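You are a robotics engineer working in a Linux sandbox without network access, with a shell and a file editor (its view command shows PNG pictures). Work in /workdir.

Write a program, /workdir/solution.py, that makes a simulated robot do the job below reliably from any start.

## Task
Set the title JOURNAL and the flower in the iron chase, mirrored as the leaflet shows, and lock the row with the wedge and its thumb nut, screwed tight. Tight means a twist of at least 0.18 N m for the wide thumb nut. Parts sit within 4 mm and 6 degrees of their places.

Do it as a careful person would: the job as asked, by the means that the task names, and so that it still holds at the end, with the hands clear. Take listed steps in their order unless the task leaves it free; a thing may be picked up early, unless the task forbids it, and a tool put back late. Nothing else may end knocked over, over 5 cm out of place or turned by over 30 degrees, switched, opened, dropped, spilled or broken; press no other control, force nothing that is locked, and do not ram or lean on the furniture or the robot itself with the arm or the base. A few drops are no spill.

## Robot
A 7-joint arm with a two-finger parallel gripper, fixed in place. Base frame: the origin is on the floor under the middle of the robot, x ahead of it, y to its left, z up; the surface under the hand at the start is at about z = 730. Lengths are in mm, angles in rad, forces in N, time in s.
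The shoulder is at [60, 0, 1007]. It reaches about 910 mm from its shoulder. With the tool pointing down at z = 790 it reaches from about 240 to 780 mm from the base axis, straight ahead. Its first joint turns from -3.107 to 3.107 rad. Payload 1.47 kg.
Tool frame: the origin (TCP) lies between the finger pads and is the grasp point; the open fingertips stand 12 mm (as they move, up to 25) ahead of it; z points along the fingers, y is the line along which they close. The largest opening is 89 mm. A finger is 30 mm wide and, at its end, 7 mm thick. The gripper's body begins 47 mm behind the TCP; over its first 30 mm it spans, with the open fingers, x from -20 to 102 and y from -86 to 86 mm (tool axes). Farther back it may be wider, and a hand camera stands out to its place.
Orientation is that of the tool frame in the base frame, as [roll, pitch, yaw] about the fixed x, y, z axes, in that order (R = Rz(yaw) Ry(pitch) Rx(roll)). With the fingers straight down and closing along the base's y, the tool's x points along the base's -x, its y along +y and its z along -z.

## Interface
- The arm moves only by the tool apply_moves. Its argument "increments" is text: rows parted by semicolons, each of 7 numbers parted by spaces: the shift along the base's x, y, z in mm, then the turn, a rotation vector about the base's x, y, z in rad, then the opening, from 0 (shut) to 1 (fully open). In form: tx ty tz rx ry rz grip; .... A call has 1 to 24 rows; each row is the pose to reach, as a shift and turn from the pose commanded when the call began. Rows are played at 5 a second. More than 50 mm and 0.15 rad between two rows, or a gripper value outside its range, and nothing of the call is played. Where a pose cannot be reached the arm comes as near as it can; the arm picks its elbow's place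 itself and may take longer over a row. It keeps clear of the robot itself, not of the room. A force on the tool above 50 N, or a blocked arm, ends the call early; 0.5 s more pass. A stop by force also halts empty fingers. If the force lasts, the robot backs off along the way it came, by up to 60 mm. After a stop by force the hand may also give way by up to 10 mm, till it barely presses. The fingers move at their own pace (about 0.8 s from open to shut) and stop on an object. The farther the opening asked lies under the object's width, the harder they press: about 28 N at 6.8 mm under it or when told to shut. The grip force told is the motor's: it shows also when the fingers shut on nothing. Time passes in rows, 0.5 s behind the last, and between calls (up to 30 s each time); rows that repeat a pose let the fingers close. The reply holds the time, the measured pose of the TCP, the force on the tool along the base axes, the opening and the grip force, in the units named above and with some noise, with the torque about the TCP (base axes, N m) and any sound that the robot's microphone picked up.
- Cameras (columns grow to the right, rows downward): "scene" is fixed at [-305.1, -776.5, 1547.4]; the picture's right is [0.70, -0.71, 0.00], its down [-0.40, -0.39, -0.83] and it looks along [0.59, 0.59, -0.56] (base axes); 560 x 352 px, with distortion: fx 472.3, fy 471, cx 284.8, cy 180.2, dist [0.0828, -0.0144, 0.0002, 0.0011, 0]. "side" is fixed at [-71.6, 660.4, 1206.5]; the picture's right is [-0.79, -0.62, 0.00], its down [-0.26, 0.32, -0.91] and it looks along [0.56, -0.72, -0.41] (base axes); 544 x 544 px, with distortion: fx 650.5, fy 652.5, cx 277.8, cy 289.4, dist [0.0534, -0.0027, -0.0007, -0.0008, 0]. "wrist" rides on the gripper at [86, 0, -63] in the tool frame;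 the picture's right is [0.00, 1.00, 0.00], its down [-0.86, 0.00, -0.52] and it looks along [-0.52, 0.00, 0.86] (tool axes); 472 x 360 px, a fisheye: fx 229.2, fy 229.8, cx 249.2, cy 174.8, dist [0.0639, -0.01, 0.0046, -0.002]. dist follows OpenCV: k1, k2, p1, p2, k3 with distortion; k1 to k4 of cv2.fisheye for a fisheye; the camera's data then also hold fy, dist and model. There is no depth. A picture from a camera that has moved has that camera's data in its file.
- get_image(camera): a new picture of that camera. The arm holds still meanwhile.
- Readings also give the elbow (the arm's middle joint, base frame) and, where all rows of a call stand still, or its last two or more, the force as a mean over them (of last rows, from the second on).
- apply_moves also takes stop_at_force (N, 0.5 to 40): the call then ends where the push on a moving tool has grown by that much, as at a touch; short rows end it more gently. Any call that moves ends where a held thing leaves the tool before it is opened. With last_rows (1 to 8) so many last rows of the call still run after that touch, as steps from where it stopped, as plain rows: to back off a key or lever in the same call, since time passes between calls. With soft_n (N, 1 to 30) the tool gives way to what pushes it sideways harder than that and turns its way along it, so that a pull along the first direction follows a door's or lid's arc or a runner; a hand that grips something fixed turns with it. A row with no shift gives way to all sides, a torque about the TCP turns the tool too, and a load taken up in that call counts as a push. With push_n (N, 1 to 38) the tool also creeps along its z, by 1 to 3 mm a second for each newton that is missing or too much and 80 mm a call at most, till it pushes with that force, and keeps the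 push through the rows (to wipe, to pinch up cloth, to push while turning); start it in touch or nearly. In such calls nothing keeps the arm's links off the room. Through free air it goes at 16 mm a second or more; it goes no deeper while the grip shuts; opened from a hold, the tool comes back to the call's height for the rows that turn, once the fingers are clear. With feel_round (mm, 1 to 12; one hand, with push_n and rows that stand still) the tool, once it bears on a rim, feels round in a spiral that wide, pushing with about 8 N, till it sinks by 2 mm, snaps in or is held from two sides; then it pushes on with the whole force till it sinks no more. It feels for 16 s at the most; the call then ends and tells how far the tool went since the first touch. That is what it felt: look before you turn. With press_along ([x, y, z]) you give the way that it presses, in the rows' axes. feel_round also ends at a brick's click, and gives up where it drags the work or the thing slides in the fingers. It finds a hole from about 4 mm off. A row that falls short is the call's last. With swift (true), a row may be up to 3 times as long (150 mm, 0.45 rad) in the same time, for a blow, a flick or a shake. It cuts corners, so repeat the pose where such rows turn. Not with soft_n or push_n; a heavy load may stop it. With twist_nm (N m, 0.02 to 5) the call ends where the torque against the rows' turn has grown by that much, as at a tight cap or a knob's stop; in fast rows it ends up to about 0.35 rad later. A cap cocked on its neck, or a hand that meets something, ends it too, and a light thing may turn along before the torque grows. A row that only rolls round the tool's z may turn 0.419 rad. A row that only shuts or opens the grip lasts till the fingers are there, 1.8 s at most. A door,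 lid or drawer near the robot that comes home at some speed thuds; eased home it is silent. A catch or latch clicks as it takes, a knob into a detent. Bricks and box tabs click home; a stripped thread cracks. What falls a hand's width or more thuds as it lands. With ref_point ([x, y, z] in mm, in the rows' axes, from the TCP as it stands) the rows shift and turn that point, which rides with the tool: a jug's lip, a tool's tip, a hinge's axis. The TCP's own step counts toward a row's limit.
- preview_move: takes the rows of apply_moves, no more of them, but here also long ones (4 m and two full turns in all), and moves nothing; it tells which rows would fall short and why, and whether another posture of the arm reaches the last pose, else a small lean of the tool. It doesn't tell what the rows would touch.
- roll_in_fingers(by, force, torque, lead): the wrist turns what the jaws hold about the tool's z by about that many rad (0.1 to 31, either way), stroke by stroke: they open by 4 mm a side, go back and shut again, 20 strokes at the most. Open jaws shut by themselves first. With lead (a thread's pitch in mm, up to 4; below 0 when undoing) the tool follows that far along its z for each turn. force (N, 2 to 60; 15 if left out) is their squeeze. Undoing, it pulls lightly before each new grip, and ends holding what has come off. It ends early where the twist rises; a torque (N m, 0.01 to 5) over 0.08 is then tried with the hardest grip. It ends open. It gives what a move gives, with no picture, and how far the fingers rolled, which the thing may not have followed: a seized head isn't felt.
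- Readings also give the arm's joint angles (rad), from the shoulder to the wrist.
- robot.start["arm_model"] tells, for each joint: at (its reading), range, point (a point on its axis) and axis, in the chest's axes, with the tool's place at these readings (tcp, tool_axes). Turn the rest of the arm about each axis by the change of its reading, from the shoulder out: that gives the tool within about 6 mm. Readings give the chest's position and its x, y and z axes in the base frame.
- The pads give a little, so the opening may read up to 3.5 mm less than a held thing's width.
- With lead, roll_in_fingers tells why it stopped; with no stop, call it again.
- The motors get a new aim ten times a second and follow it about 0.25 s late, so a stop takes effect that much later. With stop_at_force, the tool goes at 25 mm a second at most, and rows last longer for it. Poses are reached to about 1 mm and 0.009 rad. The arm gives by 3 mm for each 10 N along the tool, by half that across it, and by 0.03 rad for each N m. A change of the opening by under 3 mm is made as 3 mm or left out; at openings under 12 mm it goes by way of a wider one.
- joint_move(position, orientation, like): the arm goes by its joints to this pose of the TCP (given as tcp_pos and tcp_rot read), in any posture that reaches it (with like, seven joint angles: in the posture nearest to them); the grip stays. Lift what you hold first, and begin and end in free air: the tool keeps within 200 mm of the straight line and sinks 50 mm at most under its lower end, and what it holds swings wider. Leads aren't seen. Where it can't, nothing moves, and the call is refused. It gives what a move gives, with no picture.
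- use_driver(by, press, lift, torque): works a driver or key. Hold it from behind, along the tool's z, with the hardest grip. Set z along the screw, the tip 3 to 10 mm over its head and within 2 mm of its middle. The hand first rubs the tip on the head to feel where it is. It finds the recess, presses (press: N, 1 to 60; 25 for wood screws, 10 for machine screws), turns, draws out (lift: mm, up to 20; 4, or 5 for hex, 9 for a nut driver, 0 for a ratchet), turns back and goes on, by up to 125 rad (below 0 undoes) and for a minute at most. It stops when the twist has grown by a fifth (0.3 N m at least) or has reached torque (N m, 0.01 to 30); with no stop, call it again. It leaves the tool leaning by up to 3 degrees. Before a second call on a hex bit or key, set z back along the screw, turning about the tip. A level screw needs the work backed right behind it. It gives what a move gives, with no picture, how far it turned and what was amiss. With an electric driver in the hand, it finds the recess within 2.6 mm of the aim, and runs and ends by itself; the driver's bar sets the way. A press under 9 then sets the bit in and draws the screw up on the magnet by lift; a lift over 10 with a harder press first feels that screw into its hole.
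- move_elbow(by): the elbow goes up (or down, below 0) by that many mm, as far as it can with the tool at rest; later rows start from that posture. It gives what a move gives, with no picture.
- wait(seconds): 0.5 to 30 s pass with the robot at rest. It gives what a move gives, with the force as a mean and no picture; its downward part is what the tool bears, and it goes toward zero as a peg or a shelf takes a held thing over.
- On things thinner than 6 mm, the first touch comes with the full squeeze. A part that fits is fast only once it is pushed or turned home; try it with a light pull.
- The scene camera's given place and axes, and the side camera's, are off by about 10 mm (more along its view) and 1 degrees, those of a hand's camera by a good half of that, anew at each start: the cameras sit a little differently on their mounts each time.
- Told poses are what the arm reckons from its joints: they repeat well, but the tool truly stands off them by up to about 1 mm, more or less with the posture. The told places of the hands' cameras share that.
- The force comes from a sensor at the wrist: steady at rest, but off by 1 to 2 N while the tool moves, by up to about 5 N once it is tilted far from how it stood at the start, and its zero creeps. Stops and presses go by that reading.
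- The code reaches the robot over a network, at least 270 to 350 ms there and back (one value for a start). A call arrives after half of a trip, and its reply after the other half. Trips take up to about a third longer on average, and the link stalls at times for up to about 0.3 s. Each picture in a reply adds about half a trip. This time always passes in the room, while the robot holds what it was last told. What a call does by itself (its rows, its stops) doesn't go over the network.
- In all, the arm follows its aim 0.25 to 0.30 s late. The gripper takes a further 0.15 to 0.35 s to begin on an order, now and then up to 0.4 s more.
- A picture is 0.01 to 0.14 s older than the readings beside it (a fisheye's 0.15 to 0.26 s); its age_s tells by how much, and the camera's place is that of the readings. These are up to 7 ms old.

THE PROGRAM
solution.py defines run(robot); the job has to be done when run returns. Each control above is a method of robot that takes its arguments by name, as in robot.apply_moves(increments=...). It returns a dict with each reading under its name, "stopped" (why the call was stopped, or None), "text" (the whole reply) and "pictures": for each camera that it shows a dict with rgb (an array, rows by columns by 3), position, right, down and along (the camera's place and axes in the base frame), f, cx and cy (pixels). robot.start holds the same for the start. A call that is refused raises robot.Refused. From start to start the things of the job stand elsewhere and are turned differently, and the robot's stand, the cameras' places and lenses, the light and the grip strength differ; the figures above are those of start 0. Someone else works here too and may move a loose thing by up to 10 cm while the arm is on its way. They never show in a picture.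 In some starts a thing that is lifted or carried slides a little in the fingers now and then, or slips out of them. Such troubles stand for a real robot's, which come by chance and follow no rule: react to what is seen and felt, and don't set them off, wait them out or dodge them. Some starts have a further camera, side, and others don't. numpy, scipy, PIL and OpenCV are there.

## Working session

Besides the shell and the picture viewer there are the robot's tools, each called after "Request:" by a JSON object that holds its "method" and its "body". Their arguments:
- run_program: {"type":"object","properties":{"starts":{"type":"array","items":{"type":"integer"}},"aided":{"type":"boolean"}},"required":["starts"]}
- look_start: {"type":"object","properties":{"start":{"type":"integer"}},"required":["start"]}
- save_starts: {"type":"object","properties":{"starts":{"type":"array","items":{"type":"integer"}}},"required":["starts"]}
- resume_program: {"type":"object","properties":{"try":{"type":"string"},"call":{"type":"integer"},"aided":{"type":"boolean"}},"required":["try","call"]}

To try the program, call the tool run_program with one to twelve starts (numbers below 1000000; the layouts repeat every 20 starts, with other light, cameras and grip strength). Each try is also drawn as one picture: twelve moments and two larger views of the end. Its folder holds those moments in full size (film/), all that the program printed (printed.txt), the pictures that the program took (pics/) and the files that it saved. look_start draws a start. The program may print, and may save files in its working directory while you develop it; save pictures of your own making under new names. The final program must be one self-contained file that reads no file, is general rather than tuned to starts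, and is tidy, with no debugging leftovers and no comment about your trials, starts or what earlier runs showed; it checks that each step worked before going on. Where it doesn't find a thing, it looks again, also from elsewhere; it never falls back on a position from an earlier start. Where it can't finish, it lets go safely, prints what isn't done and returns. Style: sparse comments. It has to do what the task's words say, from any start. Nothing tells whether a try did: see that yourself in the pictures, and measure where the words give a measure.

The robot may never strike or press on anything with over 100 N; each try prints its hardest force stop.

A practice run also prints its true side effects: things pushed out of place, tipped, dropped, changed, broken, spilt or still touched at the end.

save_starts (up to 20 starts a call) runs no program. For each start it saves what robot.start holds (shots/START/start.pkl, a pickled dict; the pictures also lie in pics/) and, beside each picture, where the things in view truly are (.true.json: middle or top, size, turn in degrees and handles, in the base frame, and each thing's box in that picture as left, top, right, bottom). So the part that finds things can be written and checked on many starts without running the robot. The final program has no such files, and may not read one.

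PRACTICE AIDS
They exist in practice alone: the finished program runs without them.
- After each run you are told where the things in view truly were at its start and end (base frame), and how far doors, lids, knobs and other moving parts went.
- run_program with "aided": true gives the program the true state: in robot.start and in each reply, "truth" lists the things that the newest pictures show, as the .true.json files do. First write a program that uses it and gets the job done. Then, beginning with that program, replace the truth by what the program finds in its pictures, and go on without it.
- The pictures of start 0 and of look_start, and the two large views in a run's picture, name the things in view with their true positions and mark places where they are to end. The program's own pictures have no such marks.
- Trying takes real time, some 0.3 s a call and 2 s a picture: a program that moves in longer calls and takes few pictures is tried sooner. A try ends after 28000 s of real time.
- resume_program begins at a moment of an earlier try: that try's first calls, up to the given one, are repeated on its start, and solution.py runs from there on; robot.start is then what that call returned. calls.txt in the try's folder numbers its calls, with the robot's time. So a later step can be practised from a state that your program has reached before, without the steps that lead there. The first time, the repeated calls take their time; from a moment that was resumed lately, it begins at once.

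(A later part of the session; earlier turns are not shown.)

```bash
cd /workdir; ls; wc -l part_*.py; cat build.py; cat part_fallen.py
```

```text
__pycache__
build.py
crops.py
d1.py
dev2.py
devlib.py
drop_t.py
dsheet.py
elb.py
final_a.py
fix0.npy
logsheet.py
margins.py
mk_test.py
ov.py
part_arm.py
part_fallen.py
part_fallen_v2.py
part_job.py
part_job_v1.py
part_job_v2.py
part_vision.py
part_vision_v1.py
part_vision_v2.py
pics
psheet.py
r9.py
runs
sheet.py
shots
smoke.py
solution.py
start0
stress.py
t1.py
t10.py
t11.py
t12.py
t13.py
t14.py
t15.py
t16.py
t17.py
t18.pkl
t18.py
t19.py
t2.py
t20.pkl
t20.py
t21.py
t22.py
t23.py
t24.py
t25.pkl
t25.py
t3.py
t4.py
t5.py
t6.py
t7.py
t8.py
t9.py
tr.sh
tw.py
v
vis.py
wtest.py
wtest2.py
   153 part_arm.py
   103 part_fallen.py
   100 part_fallen_v2.py
   748 part_job.py
   577 part_job_v1.py
   715 part_job_v2.py
   496 part_vision.py
   500 part_vision_v1.py
   512 part_vision_v2.py
  3904 total
import sys,re
final=len(sys.argv)>1
out=''
for f in ('part_vision.py','part_fallen.py','part_arm.py','part_job.py'):
    t=open(f).read(); t=re.sub(r'^from part_\w+ import \*\n','',t); out+=t
if final: out=''.join(l for l in out.splitlines(True) if not l.rstrip().endswith('#D'))
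else:
    out=''.join(l.replace('print(','dprint(') if l.rstrip().endswith('#D') else l.replace('print(','bprint(') for l in out.splitlines(True))
    out=out.replace('import cv2\n',"import sys; sys.path.insert(0, '/workdir')\nfrom dev2 import Spy, dprint, bprint\nimport cv2\n",1)
    out=out.replace('def run(robot):','def run_(robot):')+'''

def run(robot):
    global R
    R = Spy(robot)
    try: run_(R)
    finally: R.save()
'''
open('solution.py','w').write(out); compile(out,'solution.py','exec'); print(len(out.splitlines()),'lines')
from part_vision import *


# ---------------------------------------------------------------- parts in any attitude

CUBE_TURNS = Rotation.create_group('O')


class Solid:
    """A part's body as a prism. Its corners are given from its middle."""

    def __init__(self, part):
        low, high = part.boxes[0].reshape(3, 2).T
        self.middle, self.half = (high + low) / 2, (high - low) / 2
        ring = circle(1, 12)[0] if part is NUT else np.array([[1, 1, 0], [-1, 1, 0], [-1, -1, 0], [1, -1, 0]])
        count, up = len(ring), np.array([0, 0, 1])
        self.corners = np.vstack([ring + up, ring - up]) * self.half
        sides, edges = (ring + np.roll(ring, -1, 0)).astype(float), []
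        if part is WEDGE:
            self.corners[[4, 7], 0] -= WEDGE.slant
            sides[3] = WEDGE.height, 0, -WEDGE.slant
        for i, side in enumerate(sides):
            j = (i + 1) % count
            edges += [(i, j, up, side), (i + count, j + count, -up, side), (i, i + count, sides[i - 1], side)]
        self.first, self.second, *self.normals = map(np.array, zip(*edges))

    def agreement(self, picture, field, places, turns):
        """For many poses at once: how well the edges in sight follow those of the picture, from -1 to 1."""
        pixels = picture.project(places[:, None] + np.einsum('nij,cj->nci', turns, self.corners)) @ [1, 1j]
        eyes = np.einsum('nij,ni->nj', turns, picture.eye - places)
        facing = np.any([eyes @ normals.T > (normals * self.corners[self.first]).sum(1) for normals in self.normals], 0)
        start, span = pixels[:, self.first], pixels[:, self.second] - pixels[:, self.first]
        total = 0
        for share in (0.13, 0.38, 0.62, 0.87):
            spots = start + share * span + (0.5 + 0.5j)
            total = total + field[np.clip(spots.imag, 0, field.shape[0] - 1).astype(int),
                                  np.clip(spots.real, 0, field.shape[1] - 1).astype(int)] / 4
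        length = abs(span) + 1e-6
        return -(facing * (total * span.conj() ** 2).real / length).sum(1) / (facing * length).sum(1)


def corners(part, pose):
    solid = Solid(part)
    return pose(solid.middle + solid.corners)


def edge_field(picture):
    """The edges as complex numbers: their strength, up to 1, at twice the angle of their normals."""
    dy, dx = np.gradient(cv2.GaussianBlur(picture.channels['colour'], (0, 0), 0.5), axis=(0, 1))
    slope = dx + 1j * dy
    return (slope ** 2).mean(2) / ((abs(slope) ** 2).mean(2) + 0.022 ** 2) * picture.usable


def find_solid(pictures, part, middle, half, vacant):
    """Searches the vacant room above middle for the part's body. Returns a score and the body's pose."""
    solid, random = Solid(part), np.random.default_rng(0)
    fields = [edge_field(picture) for picture in pictures]
    places = middle + random.uniform([-half, -half, 4], [half, half, 50], (300000, 3))
    places = places[vacant(places)]
    count = len(places)
    angles = random.random((count, 2)) * [PI / 2, 2 * PI]
    angles[::2, 0] = 0
    turns = Rotation.from_euler('xz', angles) * CUBE_TURNS[random.integers(0, 24, count)]

    def rate(places, turns):
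        return np.mean([solid.agreement(picture, field, places, turns.as_matrix())
                        for picture, field in zip(pictures, blurred)], 0)

    for blur, rounds, keep in ((3.5, 0, 3000), (3.0, 10, 800), (1.8, 16, 200), (1.0, 30, 40), (0.5, 50, 1)):
        blurred = [ndimage.gaussian_filter(field, blur).astype(np.complex64) for field in fields]
        scores = rate(places, turns)
        for _ in range(rounds):
            step = random.normal(0, blur, (len(places), 6)) * random.uniform(0.2, 1, (len(places), 1))
            new_places, new_turns = places + 0.7 * step[:, :3], turns * Rotation.from_rotvec(0.05 * step[:, 3:])
            new_scores = rate(new_places, new_turns)
            better = (new_scores > scores) & vacant(new_places)
            places[better], scores[better] = new_places[better], new_scores[better]
            turns = Rotation.from_quat(np.where(better[:, None], new_turns.as_quat(), turns.as_quat()))
        best = np.argsort(-scores)[:keep]
        places, turns = places[best], turns[best]
    return scores.max(), Pose(places[0], turns[0].as_matrix())


def with_face(pictures, part, body):
    """The part's pose from its body's, with the evidence: a face is where the glyph shows, or else out of sight."""
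    solid, choices = Solid(part), []
    for cube in CUBE_TURNS.as_matrix():
        sizes = abs(cube.T) @ solid.half
        if abs(sizes - solid.half).max() > 2.3:
            continue
        face = body @ Pose(R=cube) @ Pose([0, 0, sizes[2] + 0.5])
        views = [picture for picture in pictures if unit(picture.eye - face.p) @ face.R[:, 2] > 0.25]
        if part in (WEDGE, NUT):
            evidence = face.R[2, 2] / 2
        elif views:
            points = plane(face, part.width / 2 + 3, 18, 1.0)
            matches = [cv2.matchTemplate(picture.read(picture.channels[part.channel], points), part.face(1.1)[1],
                                         cv2.TM_CCOEFF_NORMED).max() for picture in views]
            evidence = (max(matches) + np.mean(matches)) / 2
        else:
            evidence = 0.5 - 0.02 * face.R[2, 2]
        choices.append((evidence, Pose(body.p - face.R @ solid.middle, face.R)))
    return max(choices, key=lambda choice: choice[0])
```

```bash
cd /workdir; cat part_job.py
```

```text
from part_arm import *


# ---------------------------------------------------------------- the job

ALL_YAWS = np.radians(np.arange(0, 360, 10))
PARTS, FLOWER = {**BLOCKS, 'wedge': WEDGE, 'nut': NUT}, BLOCKS['flower']
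LEADING = 0.12
STROKE = 1.5
TIGHT, TIGHTER = 0.20, 0.28
TILTS = np.arange(-8, 9) * 0.07
TILT_RANGE = -0.35, 0.87


def spiral(spacing, radius):
    spots = [spacing * np.array([i + j / 2, j * 0.866, 0]) for i in range(-4, 5) for j in range(-4, 5)]
    spots = [spot for spot in spots if np.linalg.norm(spot) <= radius]
    return sorted(spots, key=lambda spot: np.hypot(spot[0], 1.3 * spot[1]))


def place_in_row(block):
    """Where along the chase the block's middle belongs."""
    return CLOSED_END + block.width / 2 - sum(BLOCKS[name].width + LEADING for name in ROW[:ROW.index(block.name) + 1])


def search(picture, part, guess, half, yaws):
    """Looks for one part around a guess. Returns its pose, or None."""
    if part in (WEDGE, NUT):
        return find_holed(picture, part, guess.p, half, np.sort(np.append(yaws, np.add(yaws, 0.087))))
    for _, block, pose in find_blocks(picture, guess.p, half, BLOCKS.values(), yaws):
        if block is part:
            return aligned(part, pose, guess)
    return None


def aligned(part, pose, model):
    """Of the poses that look alike, the one turned most like the model."""
    count = 4 if part is FLOWER else 1 + part.symmetric
    poses = [pose @ level(0, 0, 0, 2 * PI * k / count) for k in range(count)]
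    return max(poses, key=lambda turned: np.trace(model.R.T @ turned.R))


def meeting_point(sightings):
    """The point nearest to the lines of sight from the pictures to the poses."""
    planes = [np.eye(3) - np.outer(*[unit(pose.p - picture.eye)] * 2) for picture, pose in sightings]
    return np.linalg.solve(sum(planes), sum(across @ pose.p for across, (_, pose) in zip(planes, sightings)))


def hand_points(width):
    """Points of the hand, in its own frame, that need room while it closes on a part of this width."""
    tip, inner = fingertip(width), width / 2
    pads = product(np.linspace(-15, 15, 7), np.linspace(inner - 2, inner + 14, 4), [tip])
    fingers = product((-15, 15), (inner, inner + 19), (tip - 12, tip - 28))
    links, body = product((-15, 15), [inner + 35], [tip - 45]), product((-20, 102), (0, 20, 40), [-47])
    points = np.array([*pads, *fingers, *links, *body])
    return np.vstack([points, points * [1, -1, 1]])


def squared(attitude, axis):
    """A part's attitude in the hand once the fingers have shut along this one of its axes."""
    swing = np.cross(attitude[:, axis] * np.sign(attitude[1, axis]), [0, 1, 0])
    return turn(unit(swing) * np.arcsin(np.linalg.norm(swing))) @ attitude


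def landing(part, attitude):
    """How far up a held part's face can be laid (1, 0 or -1), and the hand's tilt for that."""
    x, _, z = attitude[:, abs(attitude[1]).argmin()]
    tilts = np.arctan2(-x, z) + np.arange(-3, 4) * PI / 2
    choices = []
    for tilt in tilts[abs(tilts - np.clip(tilts, *TILT_RANGE)) < 0.37]:
        up = round(Stance([0, 0, 0], 0, tilt).pose.R[2] @ attitude[:, 2])
        choices.append((up if part.name in BLOCKS else abs(up), tilt))
    return max(choices, key=lambda choice: choice[0] - 0.1 * abs(choice[1]))


class Typesetter:
    def __init__(self, robot):
        self.arm = Arm(robot)
        self.table = 730.0
        self.places, self.homes = {}, {}
        self.chase, self.rear = None, 500.0
        self.holding, self.held = None, None
        self.done, self.nut_is_on, self.searches = [], False, 0

    # ------------------------------------------------------------ getting about

    def clear(self, stance):
        """Is the stance in reach, with the camera clear of the leaflet behind the chase?"""
        ahead = np.cos(stance.heading)
        return self.arm.overreach(stance) < 0 and (ahead < 0.35 or stance.p[0] + 110 * ahead < self.rear)

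    def cruise(self):
        """The height at which the hand and what it holds pass over everything on the table."""
        hang = corners(self.holding, self.held)[:, 2].max() if self.holding else 0
        return self.table + max(82, hang + 42)

    def travel(self, target):
        """Goes over the target. The hand swings round only upright, and well short of the leaflet."""
        arm, cruise = self.arm, self.cruise()
        start = arm.within_reach(arm.aim.at_height(max(arm.aim.p[2], cruise)))
        heading = start.heading + wrap(target.heading - start.heading)
        if abs(heading - azimuth(target.p)) > 3.2:
            heading -= 2 * PI * np.sign(heading)
        end = arm.within_reach(Stance([*target.p[:2], max(target.p[2], cruise)], heading, target.tilt))
        between = [start, end]
        if abs(heading - start.heading) > 0.4 or distance(start.p, end.p) > 150:
            between = [Stance(stance.p, stance.heading) for stance in between]
        if np.cos(np.linspace(start.heading, heading, 20)).max() > 0.5:
            between = [stance.shifted([min(0, self.rear - 125 - stance.p[0]), 0, 0]) for stance in between]
        arm.move(start, *between, end, step=25 if self.holding else 45)

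    def rise(self):
        self.arm.glide(self.arm.aim.at_height(max(self.arm.aim.p[2], self.cruise())), step=15)

    def stand_back(self):
        arm = self.arm
        self.rise()
        if not self.holding:
            arm.opening = FULL_OPENING
        arm.glide(Stance([min(arm.aim.p[0], 430), arm.aim.p[1], self.table + 350], arm.aim.heading), step=30)

    def view(self, point, heading, height, back=0.0, tilt=0.0):
        self.travel(Stance([*(point - back * direction(heading))[:2], self.table + height], heading, tilt))
        picture = self.arm.look()
        if self.holding:
            picture.cover(self.holding, picture.tool @ self.held)
        return picture

    def over(self, tips, heading, opening):
        """Brings the hand over a point. Returns the stance that has the fingertips there."""
        stance = Stance(tips, heading).raised(fingertip(opening))
        self.arm.opening = opening
        self.travel(stance)
        self.arm.look()
        return self.arm.stance_for(stance.pose)

    def touch(self, point, heading):
        """Feels for a surface with the shut fingers. Returns how far above the point it lies."""
        arm = self.arm
        stance = self.over(point, heading, 0)
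        if arm.feel(stance.raised(10), step=2.5):
            arm.feel(stance.raised(-9))
        height = arm.stance.p[2] - stance.p[2] - 0.3
        print('  touch %.1f' % height)  #D
        self.rise()
        return height

    # ------------------------------------------------------------ finding things

    def overview(self):
        side = 1 if self.arm.aim.p[1] > 0 else -1
        self.stand_back()
        self.arm.unwind(Stance([470, 330 * side, self.table + 300], PI / 2))
        return [self.view(np.array([470, y * side, 0]), PI / 2, 300) for y in (330, 110, -110, -330)]

    def on_tray(self, part, point, yaw=0.0):
        return level(*point[:2], self.table + TRAY_FLOOR + part.height, yaw)

    def blocks_in(self, picture, half, middle=None):
        if middle is None:
            middle = picture.eye - 0.3 * (picture.eye[2] - self.table) * direction(picture.tool.yaw)
        return find_blocks(picture, self.on_tray(Block, middle).p, half, BLOCKS.values(), ALL_YAWS)

    def survey(self):
        """Finds the chase and the groups of blocks from high up, then lists each group from nearer."""
        pictures = self.overview()
        score, self.chase = find_chase(pictures, [500, 0, self.table + 18], 280)
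        if score < 0.45:
            raise Setback('the chase is not to be seen')
        self.chase = self.chase.at_height(self.table)
        self.rear = self.chase.p[0] + 160
        found = [result for picture in pictures for result in self.blocks_in(picture, 260)]
        points = [pose.p for score, block, pose in found if score > 0.8 and block.name not in 'JLT']
        groups = []
        while points and len(groups) < 3:
            group = max(([p for p in points if distance(p, q) < 170] for q in points), key=len)
            groups.append((np.min(group, 0) + np.max(group, 0)) / 2)
            points = [p for p in points if distance(p, groups[-1]) > 200]
        if not groups:
            raise Setback('no type is to be seen')
        groups.sort(key=lambda middle: -distance(middle, self.arm.shoulder))
        pictures = [self.view(middle, PI / 2, 150) for middle in groups]
        self.take_stock(pictures)
        self.tune_camera(groups[::-1])
        for picture in pictures:
            picture.correct(self.arm.correction)
        self.take_stock(pictures)
        self.homes = dict(self.places)
        self.find_chase(known=False)

    def take_stock(self, pictures):
        found = [result for picture in pictures for result in self.blocks_in(picture, 170)]
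        upright = np.angle(sum(np.exp(1j * pose.yaw) for _, block, pose in found if not block.symmetric))
        for _, block, pose in sorted(found, key=lambda result: result[0] + 0.1 * np.cos(result[2].yaw - upright)):
            self.places[block.name] = aligned(block, pose, level(0, 0, 0, upright))
        for picture in pictures:
            for part in (WEDGE, NUT):
                pose = search(picture, part, self.on_tray(part, picture.tool.p, upright), 170, ALL_YAWS)
                if pose:
                    self.places[part.name] = pose
        print('stock', {n: (p.p[:2].round(), round(np.degrees(p.yaw))) for n, p in self.places.items()})  #D

    def tune_camera(self, groups):
        """Looks at one group of blocks from many sides to find how the camera really sits."""
        for middle in groups * 2:
            names = [name for name, pose in self.places.items() if name in BLOCKS and distance(pose.p, middle) < 130]
            if len(names) < 3:
                continue
            middle = np.mean([self.places[name].p for name in names], 0)
            side = np.sign(middle[1])
            pictures = [self.view(middle, side * heading, *rest) for heading, *rest in (
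                (1.57, 150, -10), (2.9, 82, 20), (1.57, 82, 30), (1.57, 120, -50, 0.4), (1.57, 120, -30, -0.25),
                (-1.57, 150, 50), (-1.57, 82, 10), (-1.57, 120, -50, 0.4))]
            correction, face_z = self.arm.correction, self.table + TRAY_FLOOR + Block.height
            for half in (30, 25, 25):
                sightings = []
                for picture, name in product(pictures, names):
                    guess = self.places[name].at_height(face_z)
                    found = find_blocks(picture, guess.p, half, [BLOCKS[name]], [guess.yaw])
                    sightings += [(picture, name, pose) for _, _, pose in found[:1]]
                if len(sightings) < 8:
                    break
                correction, face_z, scatter = calibrate(sightings, correction, face_z)
                print('cal', len(sightings), correction * [1, 1, 1, 57, 57, 57], round(face_z, 2), round(scatter, 2))  #D
            if len(sightings) >= 15 and scatter < 0.45:
                self.arm.correction, self.table = correction, face_z - TRAY_FLOOR - Block.height
                return
        raise Setback('the camera could not be checked on the type')

    def flip(self):
        """The hand's turn against the chase that keeps the camera away from the leaflet."""
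        def cost(flip):
            heading = self.chase.yaw + flip
            return abs(wrap(heading - azimuth(self.chase.p))) + 10 * (np.cos(heading) > 0.15)
        return min((0.0, PI), key=cost)

    def track_chase(self, picture, reach=5, freedom=(3, 3, 1.5, 0, 0, 0.02)):
        """Refines the chase's pose. Returns False if it isn't where it was."""
        pose, share = fit(picture, CHASE, self.chase, (reach, 3, 1.5, 1.5), freedom)
        change = self.chase.inverse() @ pose
        print('  track', change.p, '%.4f %.2f' % (change.yaw, share))  #D
        if share > 0.75:
            self.chase = pose
        return share > 0.75 and np.hypot(*change.p[:2]) < 3 and abs(change.yaw) < 0.025

    def find_chase(self, known=True):
        for height in (160, 160, 160, 160, 230, 230, 160, 160):
            picture = self.view(self.chase.p, self.chase.yaw + self.flip(), height, -25)
            if known and self.track_chase(picture):
                return
            score, rough = find_chase([picture], [*self.chase.p[:2], self.table + 18], 140)
            if score < 0.35:
                continue
            results = []
            for end in (0, PI):
                guess = level(*rough.p[:2], self.table, rough.yaw + end)
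                pose, share = fit(picture, CHASE, guess, (8, 5, 3, 1.5, 1.5), (8, 8, 1.5, 0, 0, 0.05))
                gleam = min(stud_gleam(picture, pose) or 1, 2.5)
                results.append((share + 0.2 * gleam + 0.4 * known * np.cos(pose.yaw - self.chase.yaw), share, pose))
            print('chase', round(score, 2), [(round(r[0], 2), round(r[1], 2), r[2].p, round(np.degrees(r[2].yaw), 1)) for r in results])  #D
            _, share, self.chase = max(results, key=lambda result: result[0])
            known = known or share > 0.85
        raise Setback('the chase is not to be found')

    def side_view(self, pose):
        """A heading from which to look at a part without turning the camera to the leaflet."""
        heading = pose.yaw + self.flip()
        return heading if abs(np.cos(heading)) < 0.6 else np.copysign(PI / 2, np.sin(heading))

    def inspect(self, part, guess):
        """Looks from two places at a part that stands face up. Returns its pose, or None."""
        self.arm.opening = 60
        guess = self.on_tray(part, guess.p, guess.yaw)
        for _ in range(3):
            heading = self.side_view(guess)
            near_yaws = guess.yaw + np.radians([0, -10, 10])
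            above = self.view(guess.p, heading, part.height + 89, 55)
            first = search(above, part, guess, 20, near_yaws) or search(above, part, guess, 130, ALL_YAWS)
            if not first:
                return None
            if distance(first.p, guess.p) < 40:
                aside = self.view(first.p, heading, 82, -5)
                second = search(aside, part, first, 15, [first.yaw])
                if second and distance(first.p, second.p) < 12:
                    point = meeting_point([(above, first), (aside, second)])
                    print('  seen', part.name, point - [0, 0, self.table + part.height], first.p - point, second.p - point, '%.3f' % wrap(first.yaw - second.yaw))  #D
                    yaw = heading if part is NUT else first.yaw + wrap(second.yaw - first.yaw) / 2
                    return self.grounded(part, level(*point, yaw))
            guess = first
        return None

    def grounded(self, part, pose):
        """Puts a pose on the floor that bears the part, or returns None. Away from its home, a touch decides."""
        floors = self.table + part.height + np.array([TRAY_FLOOR, 0, CHASE_FLOOR])
< truncated lines 295-452 >
...held = part, Pose(middle - square @ solid.middle, square)
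        x, y, z = self.chase.inverse()(pose(solid.middle))
        if part.name in BLOCKS and abs(x) < CLOSED_END and abs(y) < 5 and z < CHASE_FLOOR + 17:
            # Lifted straight out of the row, a block would drag its neighbour along.
            self.carry(lambda: arm.feel(arm.aim.shifted(-4 * self.chase.R[:, 0])))
        self.carry(lambda: arm.move(arm.aim.at_height(max(self.cruise(), stance.p[2] + 25)), step=12))

    def carry(self, motion):
        """Makes a move with the part in hand, and notes where it was lost if it is gone."""
        start = self.arm.stance.p
        try:
            motion()
        finally:
            if self.holding and self.arm.width < 5:
                part, self.holding = self.holding, None
                R.say('LOST ' + part.name); self.arm.look(); print(R.th.get(part.name))  #D
                lost = self.arm.stance.pose @ self.held
                back = min(35, distance(start, lost.p)) * direction(azimuth(start - lost.p))
                self.places[part.name] = self.on_tray(part, lost.p + back, lost.yaw)
                raise Setback(f'the {part.name} slipped from the fingers')

    def put_aside(self):
        """Sets what the hand holds on a free spot of a tray, face as far up as can be, square to the robot."""
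        arm, part = self.arm, self.holding
        up, tilt = landing(part, self.held.R)
        others = [pose.p for name, pose in self.places.items() if name != part.name]
        homes = [pose.p for pose in self.homes.values()]
        spots = [(a + b) / 2 for a, b in combinations_with_replacement(homes, 2) if distance(a, b) < 180]
        choices = []
        for spot, heading in product(spots, (PI / 2, -PI / 2, 0, PI)[:2 if abs(tilt) > 0.1 else 4]):
            stance = Stance(spot, heading, np.clip(tilt, *TILT_RANGE))
            body = corners(part, stance.pose @ self.held)
            stance = stance.shifted([*(spot - body.mean(0))[:2], self.table + TRAY_FLOOR - body[:, 2].min()])
            if self.clear(stance):
                goal = Stance(stance.p, heading, tilt).pose @ self.held
                wrist = stance.pose([0, 0, -HAND_LENGTH])
                room = min([distance(spot, other) for other in others] + [40 + part.width / 2])
                room += 3 * min(self.headroom(stance.pose(hand_points(arm.width)), part).min(), 0)
                stretch = max(arm.overreach(Stance(spot, 0).raised(25)) + 70, 0)
                handy = 20 * abs(goal.R[1, 0 if up > 0 else 2]) - 0.3 * stretch
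                effort = distance(spot, arm.aim.p) + 60 * abs(wrap(heading - arm.aim.heading)) + 2 * abs(wrist[1])
                choices.append((room + handy - effort / 100, goal, stance))
        _, goal, stance = max(choices, key=lambda choice: choice[0])
        print('  aside', part.name, 'up', up, 'tilt %.2f' % tilt, stance.p, 'heading %.2f score %.0f' % (stance.heading, _))  #D
        self.carry(lambda: self.travel(stance))
        stance = Stance.of(stance.pose, arm.aim.heading)
        if arm.feel(stance.raised(7), step=2.0):
            arm.feel(stance.raised(-5))
        self.let_go()
        self.places[part.name] = goal

    def let_go(self):
        self.arm.grip(self.arm.width + 10)
        self.holding = None
        self.arm.move(self.arm.aim.raised(28), step=14)

    # ------------------------------------------------------------ setting

    def hover(self, place):
        """Brings the held part over a place in the chase. Returns the stance that would put it there."""
        arm, part, unmoved = self.arm, self.holding, False
        for _ in range(3):
            stance = Stance.of(self.chase @ place @ self.held.inverse(), arm.aim.heading)
            if not self.clear(stance):
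                break
            self.carry(lambda: self.travel(stance))
            picture = arm.look()
            pose, share = fit(picture, part, picture.tool @ self.held, (7, 4, 2, 1.5), (0, 0, 4, 0, 0, 0))
            slide = picture.tool.inverse()(pose.p) - self.held.p
            print('  held', part.name, slide, 'lean %.3f share %.2f' % (np.arccos(min(1, pose.R[2, 2])), share), 'n', R.n, R.th.get(part.name, {}).get('tilt'))  #D
            if share > 0.45 and slide[2] > 1.5:
                self.held = self.held.shifted(slide)
            picture.cover(part, picture.tool @ self.held)
            if unmoved or self.track_chase(picture, 3, (1.5, 1.5, 1.5, 0, 0, 0.003)):
                return arm.stance_for(self.chase.at_height(self.table) @ place @ self.held.inverse())
            before = self.chase
            self.carry(self.find_chase)
            unmoved = distance(before.p, self.chase.p) < 2
        raise Setback('the chase has been moved')

    def lower(self, stance, above, shifts, slack):
        """Feels down to a stance from this far above it, with each shift in turn while the part lands too high."""
        arm = self.arm
        arm.move(stance.at_height(arm.aim.p[2]))
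        if arm.aim.p[2] > stance.p[2] + above:
            self.carry(lambda: arm.feel(stance.raised(above), step=2.5))
        for k, shift in enumerate(shifts):
            attempt = stance.shifted(self.chase.R @ shift)
            if k:
                self.carry(lambda: arm.move(arm.aim.raised(2), attempt.at_height(arm.aim.p[2] + 2)))
            self.carry(lambda: arm.feel(attempt.raised(-5)))
            if not arm.stopped:
                raise Setback(f'the {self.holding.name} met nothing where the chase was')
            print('  lower', k, 'left %.1f' % (arm.stance.p[2] - stance.p[2]), arm.force)  #D
            if arm.stance.p[2] < stance.p[2] + slack:
                return attempt
        raise Setback(f'the {self.holding.name} does not go down')

    def in_chase(self, picture, block):
        """The block's pose in the chase, if it stands near its place in the channel, the right way up."""
        guess = self.chase @ Pose([place_in_row(block), 0, CHASE_FLOOR + block.height])
        for _, _, pose in find_blocks(picture, guess.p, 25, [block], [guess.yaw]):
            pose = self.chase.inverse() @ pose
            if abs(pose.p[1]) < 2.5 and abs(pose.yaw) < 0.09:
                return pose
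        return None

    def view_chase(self, x, height=115, back=35):
        self.arm.opening = 70
        for _ in range(2):
            picture = self.view(self.chase([x, 0, 0]), self.chase.yaw + self.flip(), height, back)
            if self.track_chase(picture):
                return picture
            self.find_chase()
        raise Setback('the chase does not stay put')

    def find_in_row(self, block):
        """Looks at the block's place from one spot after another. Returns its pose in the chase, or None."""
        pictures = (self.view_chase(place_in_row(block), *spot) for spot in ((115, 35), (135, 10), (95, 20)))
        return next(filter(None, (self.in_chase(picture, block) for picture in pictures)), None)

    def push(self, block, start, end):
        """Slides a block along the channel with the shut fingers."""
        arm = self.arm
        reach = block.width / 2 + 15
        chase = self.chase.at_height(self.table)
        behind, home = (arm.stance_for(Stance(chase([x - reach, 0, CHASE_FLOOR + 4 + fingertip(0)]),
                                              arm.aim.heading + wrap(2 * (chase.yaw - arm.aim.heading)) / 2).pose)
                        for x in (max(start - 3.5, STUD_X + 20 + reach), end))
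        arm.opening = 0
        arm.move(behind.at_height(arm.aim.p[2]), behind.raised(24))
        if not arm.feel(behind, step=1.5):
            raise Setback(f'the fingers found no room behind the {block.name}')
        arm.feel(home, step=1.0)
        print('  pushed', block.name, arm.stopped is None, 'short %.1f' % ((home.p - arm.stance.p) @ chase.R[:, 0]))  #D
        back = Stance(arm.stance.p - 4 * chase.R[:, 0], home.heading)
        arm.move(back)
        arm.move(back.raised(30), step=12)

    def set_block(self, block):
        x = place_in_row(block)
        entry = x + block.width / 2 - 19
        self.pick_up(block)
        stance = self.hover(Pose([entry, 0, CHASE_FLOOR + block.height]))
        self.lower(stance, 17, [[0, dy, 0] for dy in (0, 0.6, -0.6, 1.2, -1.2, 1.9, -1.9)], slack=6)
        self.let_go()
        self.places[block.name] = self.chase @ Pose([entry, 0, CHASE_FLOOR + block.height])
        for extra, slack in ((0.2, 1.0), (1.0, 1.2), (1.8, 2.0)):
            self.push(block, entry, x + extra)
            pose = self.find_in_row(block)
            if not pose:
                break
            print('  row', block.name, pose.p - [x, 0, 32], '%.3f' % pose.yaw)  #D
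            entry, self.places[block.name] = pose.p[0], self.chase @ pose
            if entry > x - slack:
                return
        raise Setback(f'the {block.name} does not stand in its place')

    def set_wedge(self):
        arm, place = self.arm, Pose([STUD_X + 0.7, 0, CHASE_FLOOR + WEDGE.height])
        self.pick_up(WEDGE)
        seat = self.lower(self.hover(place), 26, spiral(1.2, 3.3), slack=13)
        hole, phases = seat.pose(self.held.p), np.arange(1, 25) * PI / 12
        for twist in (0, 0.013, -0.013):
            print('  wedge left %.1f' % (arm.stance.p[2] - seat.p[2]), arm.force)  #D
            if arm.stance.p[2] < seat.p[2] + 1.2:
                break
            wiggle = [seat.at_height(arm.aim.p[2]).turned(twist + 0.018 * np.sin(4 * phase), hole).shifted(
                1.5 * self.chase.R @ [np.sin(phase), np.sin(2 * phase), 0]) for phase in phases]
            self.carry(lambda: arm.play(wiggle, push_n=3.5))
        self.let_go()
        self.places['wedge'] = self.chase @ place
        if not self.is_seated(place(WEDGE.touch_point)):
            raise Setback('the wedge does not lie in its place')

    def is_seated(self, top):
        """Is there a surface at this point of the chase? In doubt, the flower's face serves as a gauge."""
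        self.view_chase(STUD_X + 20)
        chase, heading = self.chase.at_height(self.table), self.chase.yaw + self.flip()
        gauge = np.add([place_in_row(FLOWER), 0, CHASE_FLOOR + FLOWER.height], FLOWER.touch_point)
        height = self.touch(chase(top), heading)
        return abs(height) < 1.2 or abs(height - self.touch(chase(gauge), heading)) < 2

    def stroke_heading(self):
        """Where a stroke on the nut begins, so that the camera stays clear of the leaflet."""
        return azimuth(self.chase.p) + 1.1 + STROKE

    def start_nut(self):
        """Turns the nut on the stud until a light pull finds it caught."""
        arm = self.arm
        self.pick_up(NUT)
        yaw = self.stroke_heading() - self.chase.yaw + np.arctan2(-self.held.R[1, 0], self.held.R[0, 0])
        start = self.hover(level(STUD_X, 0, STUD_TOP - 1 + NUT.height, yaw))
        for spot in spiral(1.2, 2.5):
            stance = self.lower(start, 6, [spot], slack=5).at_height(arm.stance.p[2])
            middle = stance.pose(self.held.p)
            rows = [stance.turned(-STROKE * k / 12, middle).raised(-0.3 - 0.02 * k) for k in range(1, 13)]
            self.carry(lambda: arm.glide(*rows, twist_nm=0.15))
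            R.say('turned')  #D
            self.carry(lambda: arm.feel(arm.aim.raised(3), step=0.4, force=3))
            if arm.stopped:
                R.say('caught')  #D
                self.nut_is_on, self.places['nut'] = True, stance.pose @ self.held
                return self.let_go()
            self.carry(lambda: arm.move(stance.raised(6)))
        raise Setback('the nut does not take the thread')

    def tighten_nut(self):
        arm = self.arm
        self.view_chase(STUD_X + 20)
        tips = self.chase.at_height(self.table)([STUD_X, 0, NUT_TOP - 7])
        stance = self.over(tips, self.stroke_heading(), NUT.width + 12)
        if arm.feel(stance, step=1.5):
            arm.grip(0)
        R.say('nut felt')  #D
        self.nut_is_on = abs(arm.width - NUT.width) < 2.5
        arm.grip(NUT.width + 12)
        if not self.nut_is_on:
            raise Setback('the nut is not felt on the stud')
        for _ in range(32):
            arm.move(stance)
            if arm.roll(STROKE, TIGHT):
                break
        else:
            raise Setback('the nut does not come tight')
        R.say('tight after %d' % _)  #D
        arm.move(stance)
        arm.roll(STROKE, TIGHTER)
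        R.say('tighter')  #D
        arm.move(arm.aim.raised(30), step=12)

    def set_nut(self):
        if not self.nut_is_on:
            self.start_nut()
        self.tighten_nut()
        if not self.is_seated([STUD_X, 0, NUT_TOP]):
            raise Setback('the nut is not down on the wedge')

    def proofread(self):
        for name in ROW:
            block = BLOCKS[name]
            x = place_in_row(block)
            if ROW.index(name) % 3 == 0:
                picture = self.view_chase(x - 20)
            pose = self.in_chase(picture, block) or self.find_in_row(block)
            print('  proof', name, pose and pose.p[:2] - [x, 0])  #D
            if not pose or abs(pose.p[0] - x) > 3:
                raise Setback(f'the {name} is not seen in its place')

    # ------------------------------------------------------------ the whole

    def recover(self, again):
        """Frees the hand after a setback. The arm takes a fresh posture if that may help."""
        arm = self.arm
        self.carry(self.rise)
        if again or arm.cramped:
            self.carry(self.stand_back)
            self.carry(lambda: arm.unwind(Stance([400, arm.aim.p[1], self.table + 350], azimuth(arm.aim.p) + PI / 2)))
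        if self.holding:
            self.put_aside()

    def attempt(self, name, step):
        for count in range(9):
            try:
                if count:
                    self.recover(count > 1)
                step()
                self.done.append(name)
                return True
            except Setback as setback:
                print(f'{name}: {setback}')
                R.say('SETBACK')  #D
        return False

    def leave(self):
        for step in (lambda: self.recover(False), self.stand_back):
            try:
                step()
            except Setback as setback:
                print(f'leaving: {setback}')

    def work(self):
        """Returns the steps that are not done."""
        steps = [('survey', self.survey)] + [(name, lambda name=name: self.set_block(BLOCKS[name])) for name in ROW]
        steps += [('wedge', self.set_wedge), ('nut', self.set_nut), ('last look', self.proofread)]
        for name, step in steps:
            if name in self.done: continue  #D
            R.checkpoint(self, name)  #D
            if not self.attempt(name, step):
                break
        self.leave()
        return [name for name, _ in steps if name not in self.done]


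def run(robot):
    left = Typesetter(robot).work()
    print('Not done: ' + ', '.join(left) if left else 'The row is set and locked.')
```

```bash
cd /workdir; sed -n 288,458p part_job.py
```

```text
                    return self.grounded(part, level(*point, yaw))
            guess = first
        return None

    def grounded(self, part, pose):
        """Puts a pose on the floor that bears the part, or returns None. Away from its home, a touch decides."""
        floors = self.table + part.height + np.array([TRAY_FLOOR, 0, CHASE_FLOOR])
        home, z = self.homes.get(part.name), pose.p[2]
        if home and distance(home.p, pose.p) < 10 and abs(z - floors[0]) < 2.9:
            return pose.at_height(floors[0])
        if abs(floors[:2] - z).min() < 3.5:
            z += self.touch(pose(part.touch_point), self.side_view(pose))
        floor = floors[abs(floors - z).argmin()]
        return pose.at_height(floor) if abs(floor - z) < 2.9 else None

    def find_upright(self, part, spots):
        """Looks around these spots for the part with its face up. Returns its pose, or None."""
        self.arm.opening = 60
        for heading in (PI / 2, -PI / 2):
            for spot in spots:
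                picture = self.view(spot, heading, 170)
                lead = search(picture, part, self.on_tray(part, picture.tool.p, -PI / 2), 190, ALL_YAWS)
                pose = lead and self.inspect(part, lead)
                if pose:
                    return pose
        return None

    def note_neighbours(self, pictures, part, middle):
        """Notes the other blocks that two pictures agree on."""
        found = [result[1:] for picture in pictures for result in self.blocks_in(picture, 80, middle)]
        for (block, pose), (other, again) in combinations(found, 2):
            if block is other and block is not part and block.name not in self.done and distance(pose.p, again.p) < 2.5:
                self.places[block.name] = aligned(block, pose, self.places.get(block.name, pose))

    def find_fallen(self, part, spot):
        """Looks from all sides for the part's body near a spot. Returns its rough pose, or None."""
        self.arm.opening = FULL_OPENING
        least = Solid(part).half.min() - 3
        for half in (55, 25):
            far = min(self.rear - 80 - spot[0], 80)
            near = min(-80, far - 100)
            pictures = [self.view(spot + [dx, 0, 0], heading, 88, 5) for heading, dx in
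                        ((PI / 2, far), (PI / 2, near), (-PI / 2, near), (-PI / 2, far))]
            floor = np.array([*spot[:2], self.table])
            self.note_neighbours(pictures, part, spot)
            score, body = find_solid(pictures, part, floor, half, lambda points: self.headroom(points, part) > least)
            glyph, pose = with_face(pictures, part, body)
            print('  fallen', part.name, '%.2f' % score, body.p, 'glyph %.2f up %.2f' % (glyph, pose.R[2, 2]), [R.th.get(part.name, {}).get(k) for k in ('centre', 'tilt')], 'n', R.n)  #D
            if score < (0.4 if glyph > 0.85 else 0.5):
                return None
            if distance(body.p, spot) < 15:
                break
            spot = body.p
        return pose

    def spots_around(self, point):
        """Spots of the work area, nearest first, laid out differently for each search."""
        self.searches += 1
        sides = [pose.p[1] for pose in self.homes.values()]
        spots = [point + turn([0, 0, 0.4 * self.searches]) @ spot for spot in spiral(85, 260)[1:]]
        return [spot for spot in spots if 250 < spot[0] < self.rear + 40 and min(sides) - 60 < spot[1] < max(sides) + 60]

    def locate(self, part):
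        """Looks where the part was, then around there, then anywhere. Returns its pose and whether that is exact."""
        known = self.places.get(part.name) or self.chase
        everywhere = [known.p, self.chase.p] + [np.array([self.chase.p[0], y, 0]) for y in (330, 160, -160, -330)]
        looks = [(lambda: self.inspect(part, known), True), (lambda: self.find_fallen(part, known.p), False),
                 (lambda: self.find_upright(part, everywhere), True)]
        looks += [(lambda spot=spot: self.find_fallen(part, spot), False) for spot in self.spots_around(known.p)]
        for look, exact in looks:
            pose = look()
            if pose:
                self.places[part.name] = aligned(part, pose, known)
                return self.places[part.name], exact
        raise Setback(f'the {part.name} is not to be found')

    # ------------------------------------------------------------ picking up

    def headroom(self, points, without):
        """How far the points are above the table and what is known to stand on it, but for one part."""
        things = [(pose, PARTS[name].boxes) for name, pose in self.places.items() if name != without.name]
        ground = np.full(len(points), self.table)
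        for pose, boxes in things + [(self.chase, CHASE.relief)]:
            x, y, _ = pose.inverse()(points).T
            for x0, x1, y0, y1, _, top in boxes:
                over = (x > x0 - 1) & (x < x1 + 1) & (y > y0 - 1) & (y < y1 + 1)
                ground[over] = np.maximum(ground[over], pose.p[2] + top)
        return points[:, 2] - ground

    def grips(self, part, pose, exact):
        """Grips on the part, each with its cost. The cheapest are square, or let the part be stood up."""
        solid = Solid(part)
        middle, top = pose(solid.middle), corners(part, pose)[:, 2].max()
        heights = [pose(part.grip_point)[2]] if exact else [middle[2] - 3]
        heights += list(np.arange(heights[0] + 1.5, top - 3, 1.5))
        spins = np.arange(6) * PI / 6 if part is NUT else [0]
        for spin, axis, side, tilt in product(spins, range(3), (1, -1), TILTS):
            turned = pose.nudged([0, 0, 0, 0, 0, spin])
            across = turned.R[:, axis]
            if abs(across[2]) > 0.55:
                continue
            heading = azimuth(across) + side * PI / 2
            tool = Stance(middle, heading, tilt).pose.R
            up, landing_tilt = landing(part, squared(tool.T @ turned.R, axis))
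            square = exact and axis == 1 and tilt == 0 and (part is NUT or np.cos(heading - pose.yaw - self.flip()) > 0)
            cost = (3 * (1 - up) + 10 * abs(across[2]) + abs(tilt) * (1 if tilt > 0 else 2) + 0.3 * abs(landing_tilt)
                    + 0.2 * (axis != 1) + 0.02 * abs(wrap(heading - self.arm.aim.heading)))
            for offset, z in product((0, 5, -5, 10, -10), heights):
                if part is NUT and axis != 2 and z > middle[2] + 2:
                    continue
                tips = [*(middle + offset * direction(heading))[:2], z]
                suits = square and offset == 0 and z == heights[0]
                extra = abs(offset) / 15 + (z - heights[0]) / 6 + 2 * (not suits)
                yield cost + extra, (tips, heading, tilt), turned, axis, suits

    def pick_up(self, part):
        """Takes the part in the grip that suits the chase, by way of a handier place if need be."""
        for _ in range(6):
            pose, exact = self.locate(part)
            if part is NUT and distance(pose(Solid(NUT).middle), self.chase([STUD_X, 0, 0])) < 4:
                self.nut_is_on = True
                raise Setback('the nut is on the stud already')
            foot = corners(part, pose)[:, 2].min()
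            for _, tips, pose, axis, suits in sorted(self.grips(part, pose, exact), key=lambda grip: grip[0]):
                width = 2 * Solid(part).half[axis]
                stance = Stance(*tips)
                stance = stance.shifted(-fingertip(width) * stance.pose.R[:, 2])
                hand = stance.pose(hand_points(width))
                if self.clear(stance) and hand[:, 2].min() > foot + 1.5 and self.headroom(hand, part).min() > 1.2:
                    break
            else:
                raise Setback(f'the fingers have no room to take the {part.name}')
            print('  grip', part.name, 'axis', axis, 'suits', suits, np.array(tips[0]) - pose(Solid(part).middle), 'heading %.2f tilt %.2f cost %.2f' % (*tips[1:], _))  #D
            self.grasp(part, pose, stance, axis, 1.4 if exact else 5)
            if suits and abs(self.held.R[1, 1]) > 0.9:
                return
            self.put_aside()
        raise Setback(f'the {part.name} could not be gripped squarely')

    def grasp(self, part, pose, stance, axis, tolerance):
        arm, solid = self.arm, Solid(part)
        width = 2 * solid.half[axis]
        top = corners(part, pose)[:, 2].max()
        depth = top - stance.pose(hand_points(width))[:, 2].min()
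        arm.opening = width + 12
        if abs(wrap(stance.heading - arm.aim.heading)) > 0.3 or stance.tilt or top > self.table + 45:
            self.travel(stance.raised(depth + 12))
            arm.look()
        stance = arm.stance_for(stance.pose)
        arm.move(stance.at_height(arm.aim.p[2]), stance.raised(depth + max(5, self.table + 33 - top)))
        if not arm.feel(stance, step=2.0, force=4):
            if arm.stance.p[2] > stance.p[2] + depth - 5:
                raise Setback(f'the fingers met something beside the {part.name}')
            arm.move(arm.aim.raised(2))
        arm.grip(0)
        R.say('gripped ' + part.name)  #D
        if part is FLOWER and axis < 2 and abs(arm.width - 2 * solid.half[1 - axis]) < 0.9:
            # The flower looks the same after a quarter turn, but its body is not square.
            pose, axis = pose @ level(0, 0, 0, PI / 2), 1 - axis
        elif abs(arm.width - width) > tolerance:
            arm.grip(width + 12)
            raise Setback(f'the fingers missed the {part.name}')
        middle = arm.as_seen().inverse()(pose(solid.middle)) * [1, 0, 1]
        square = squared(stance.pose.R.T @ pose.R, axis)
        self.holding, self.held = part, Pose(middle - square @ solid.middle, square)
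        x, y, z = self.chase.inverse()(pose(solid.middle))
        if part.name in BLOCKS and abs(x) < CLOSED_END and abs(y) < 5 and z < CHASE_FLOOR + 17:
            # Lifted straight out of the row, a block would drag its neighbour along.
            self.carry(lambda: arm.feel(arm.aim.shifted(-4 * self.chase.R[:, 0])))
        self.carry(lambda: arm.move(arm.aim.at_height(max(self.cruise(), stance.p[2] + 25)), step=12))
```

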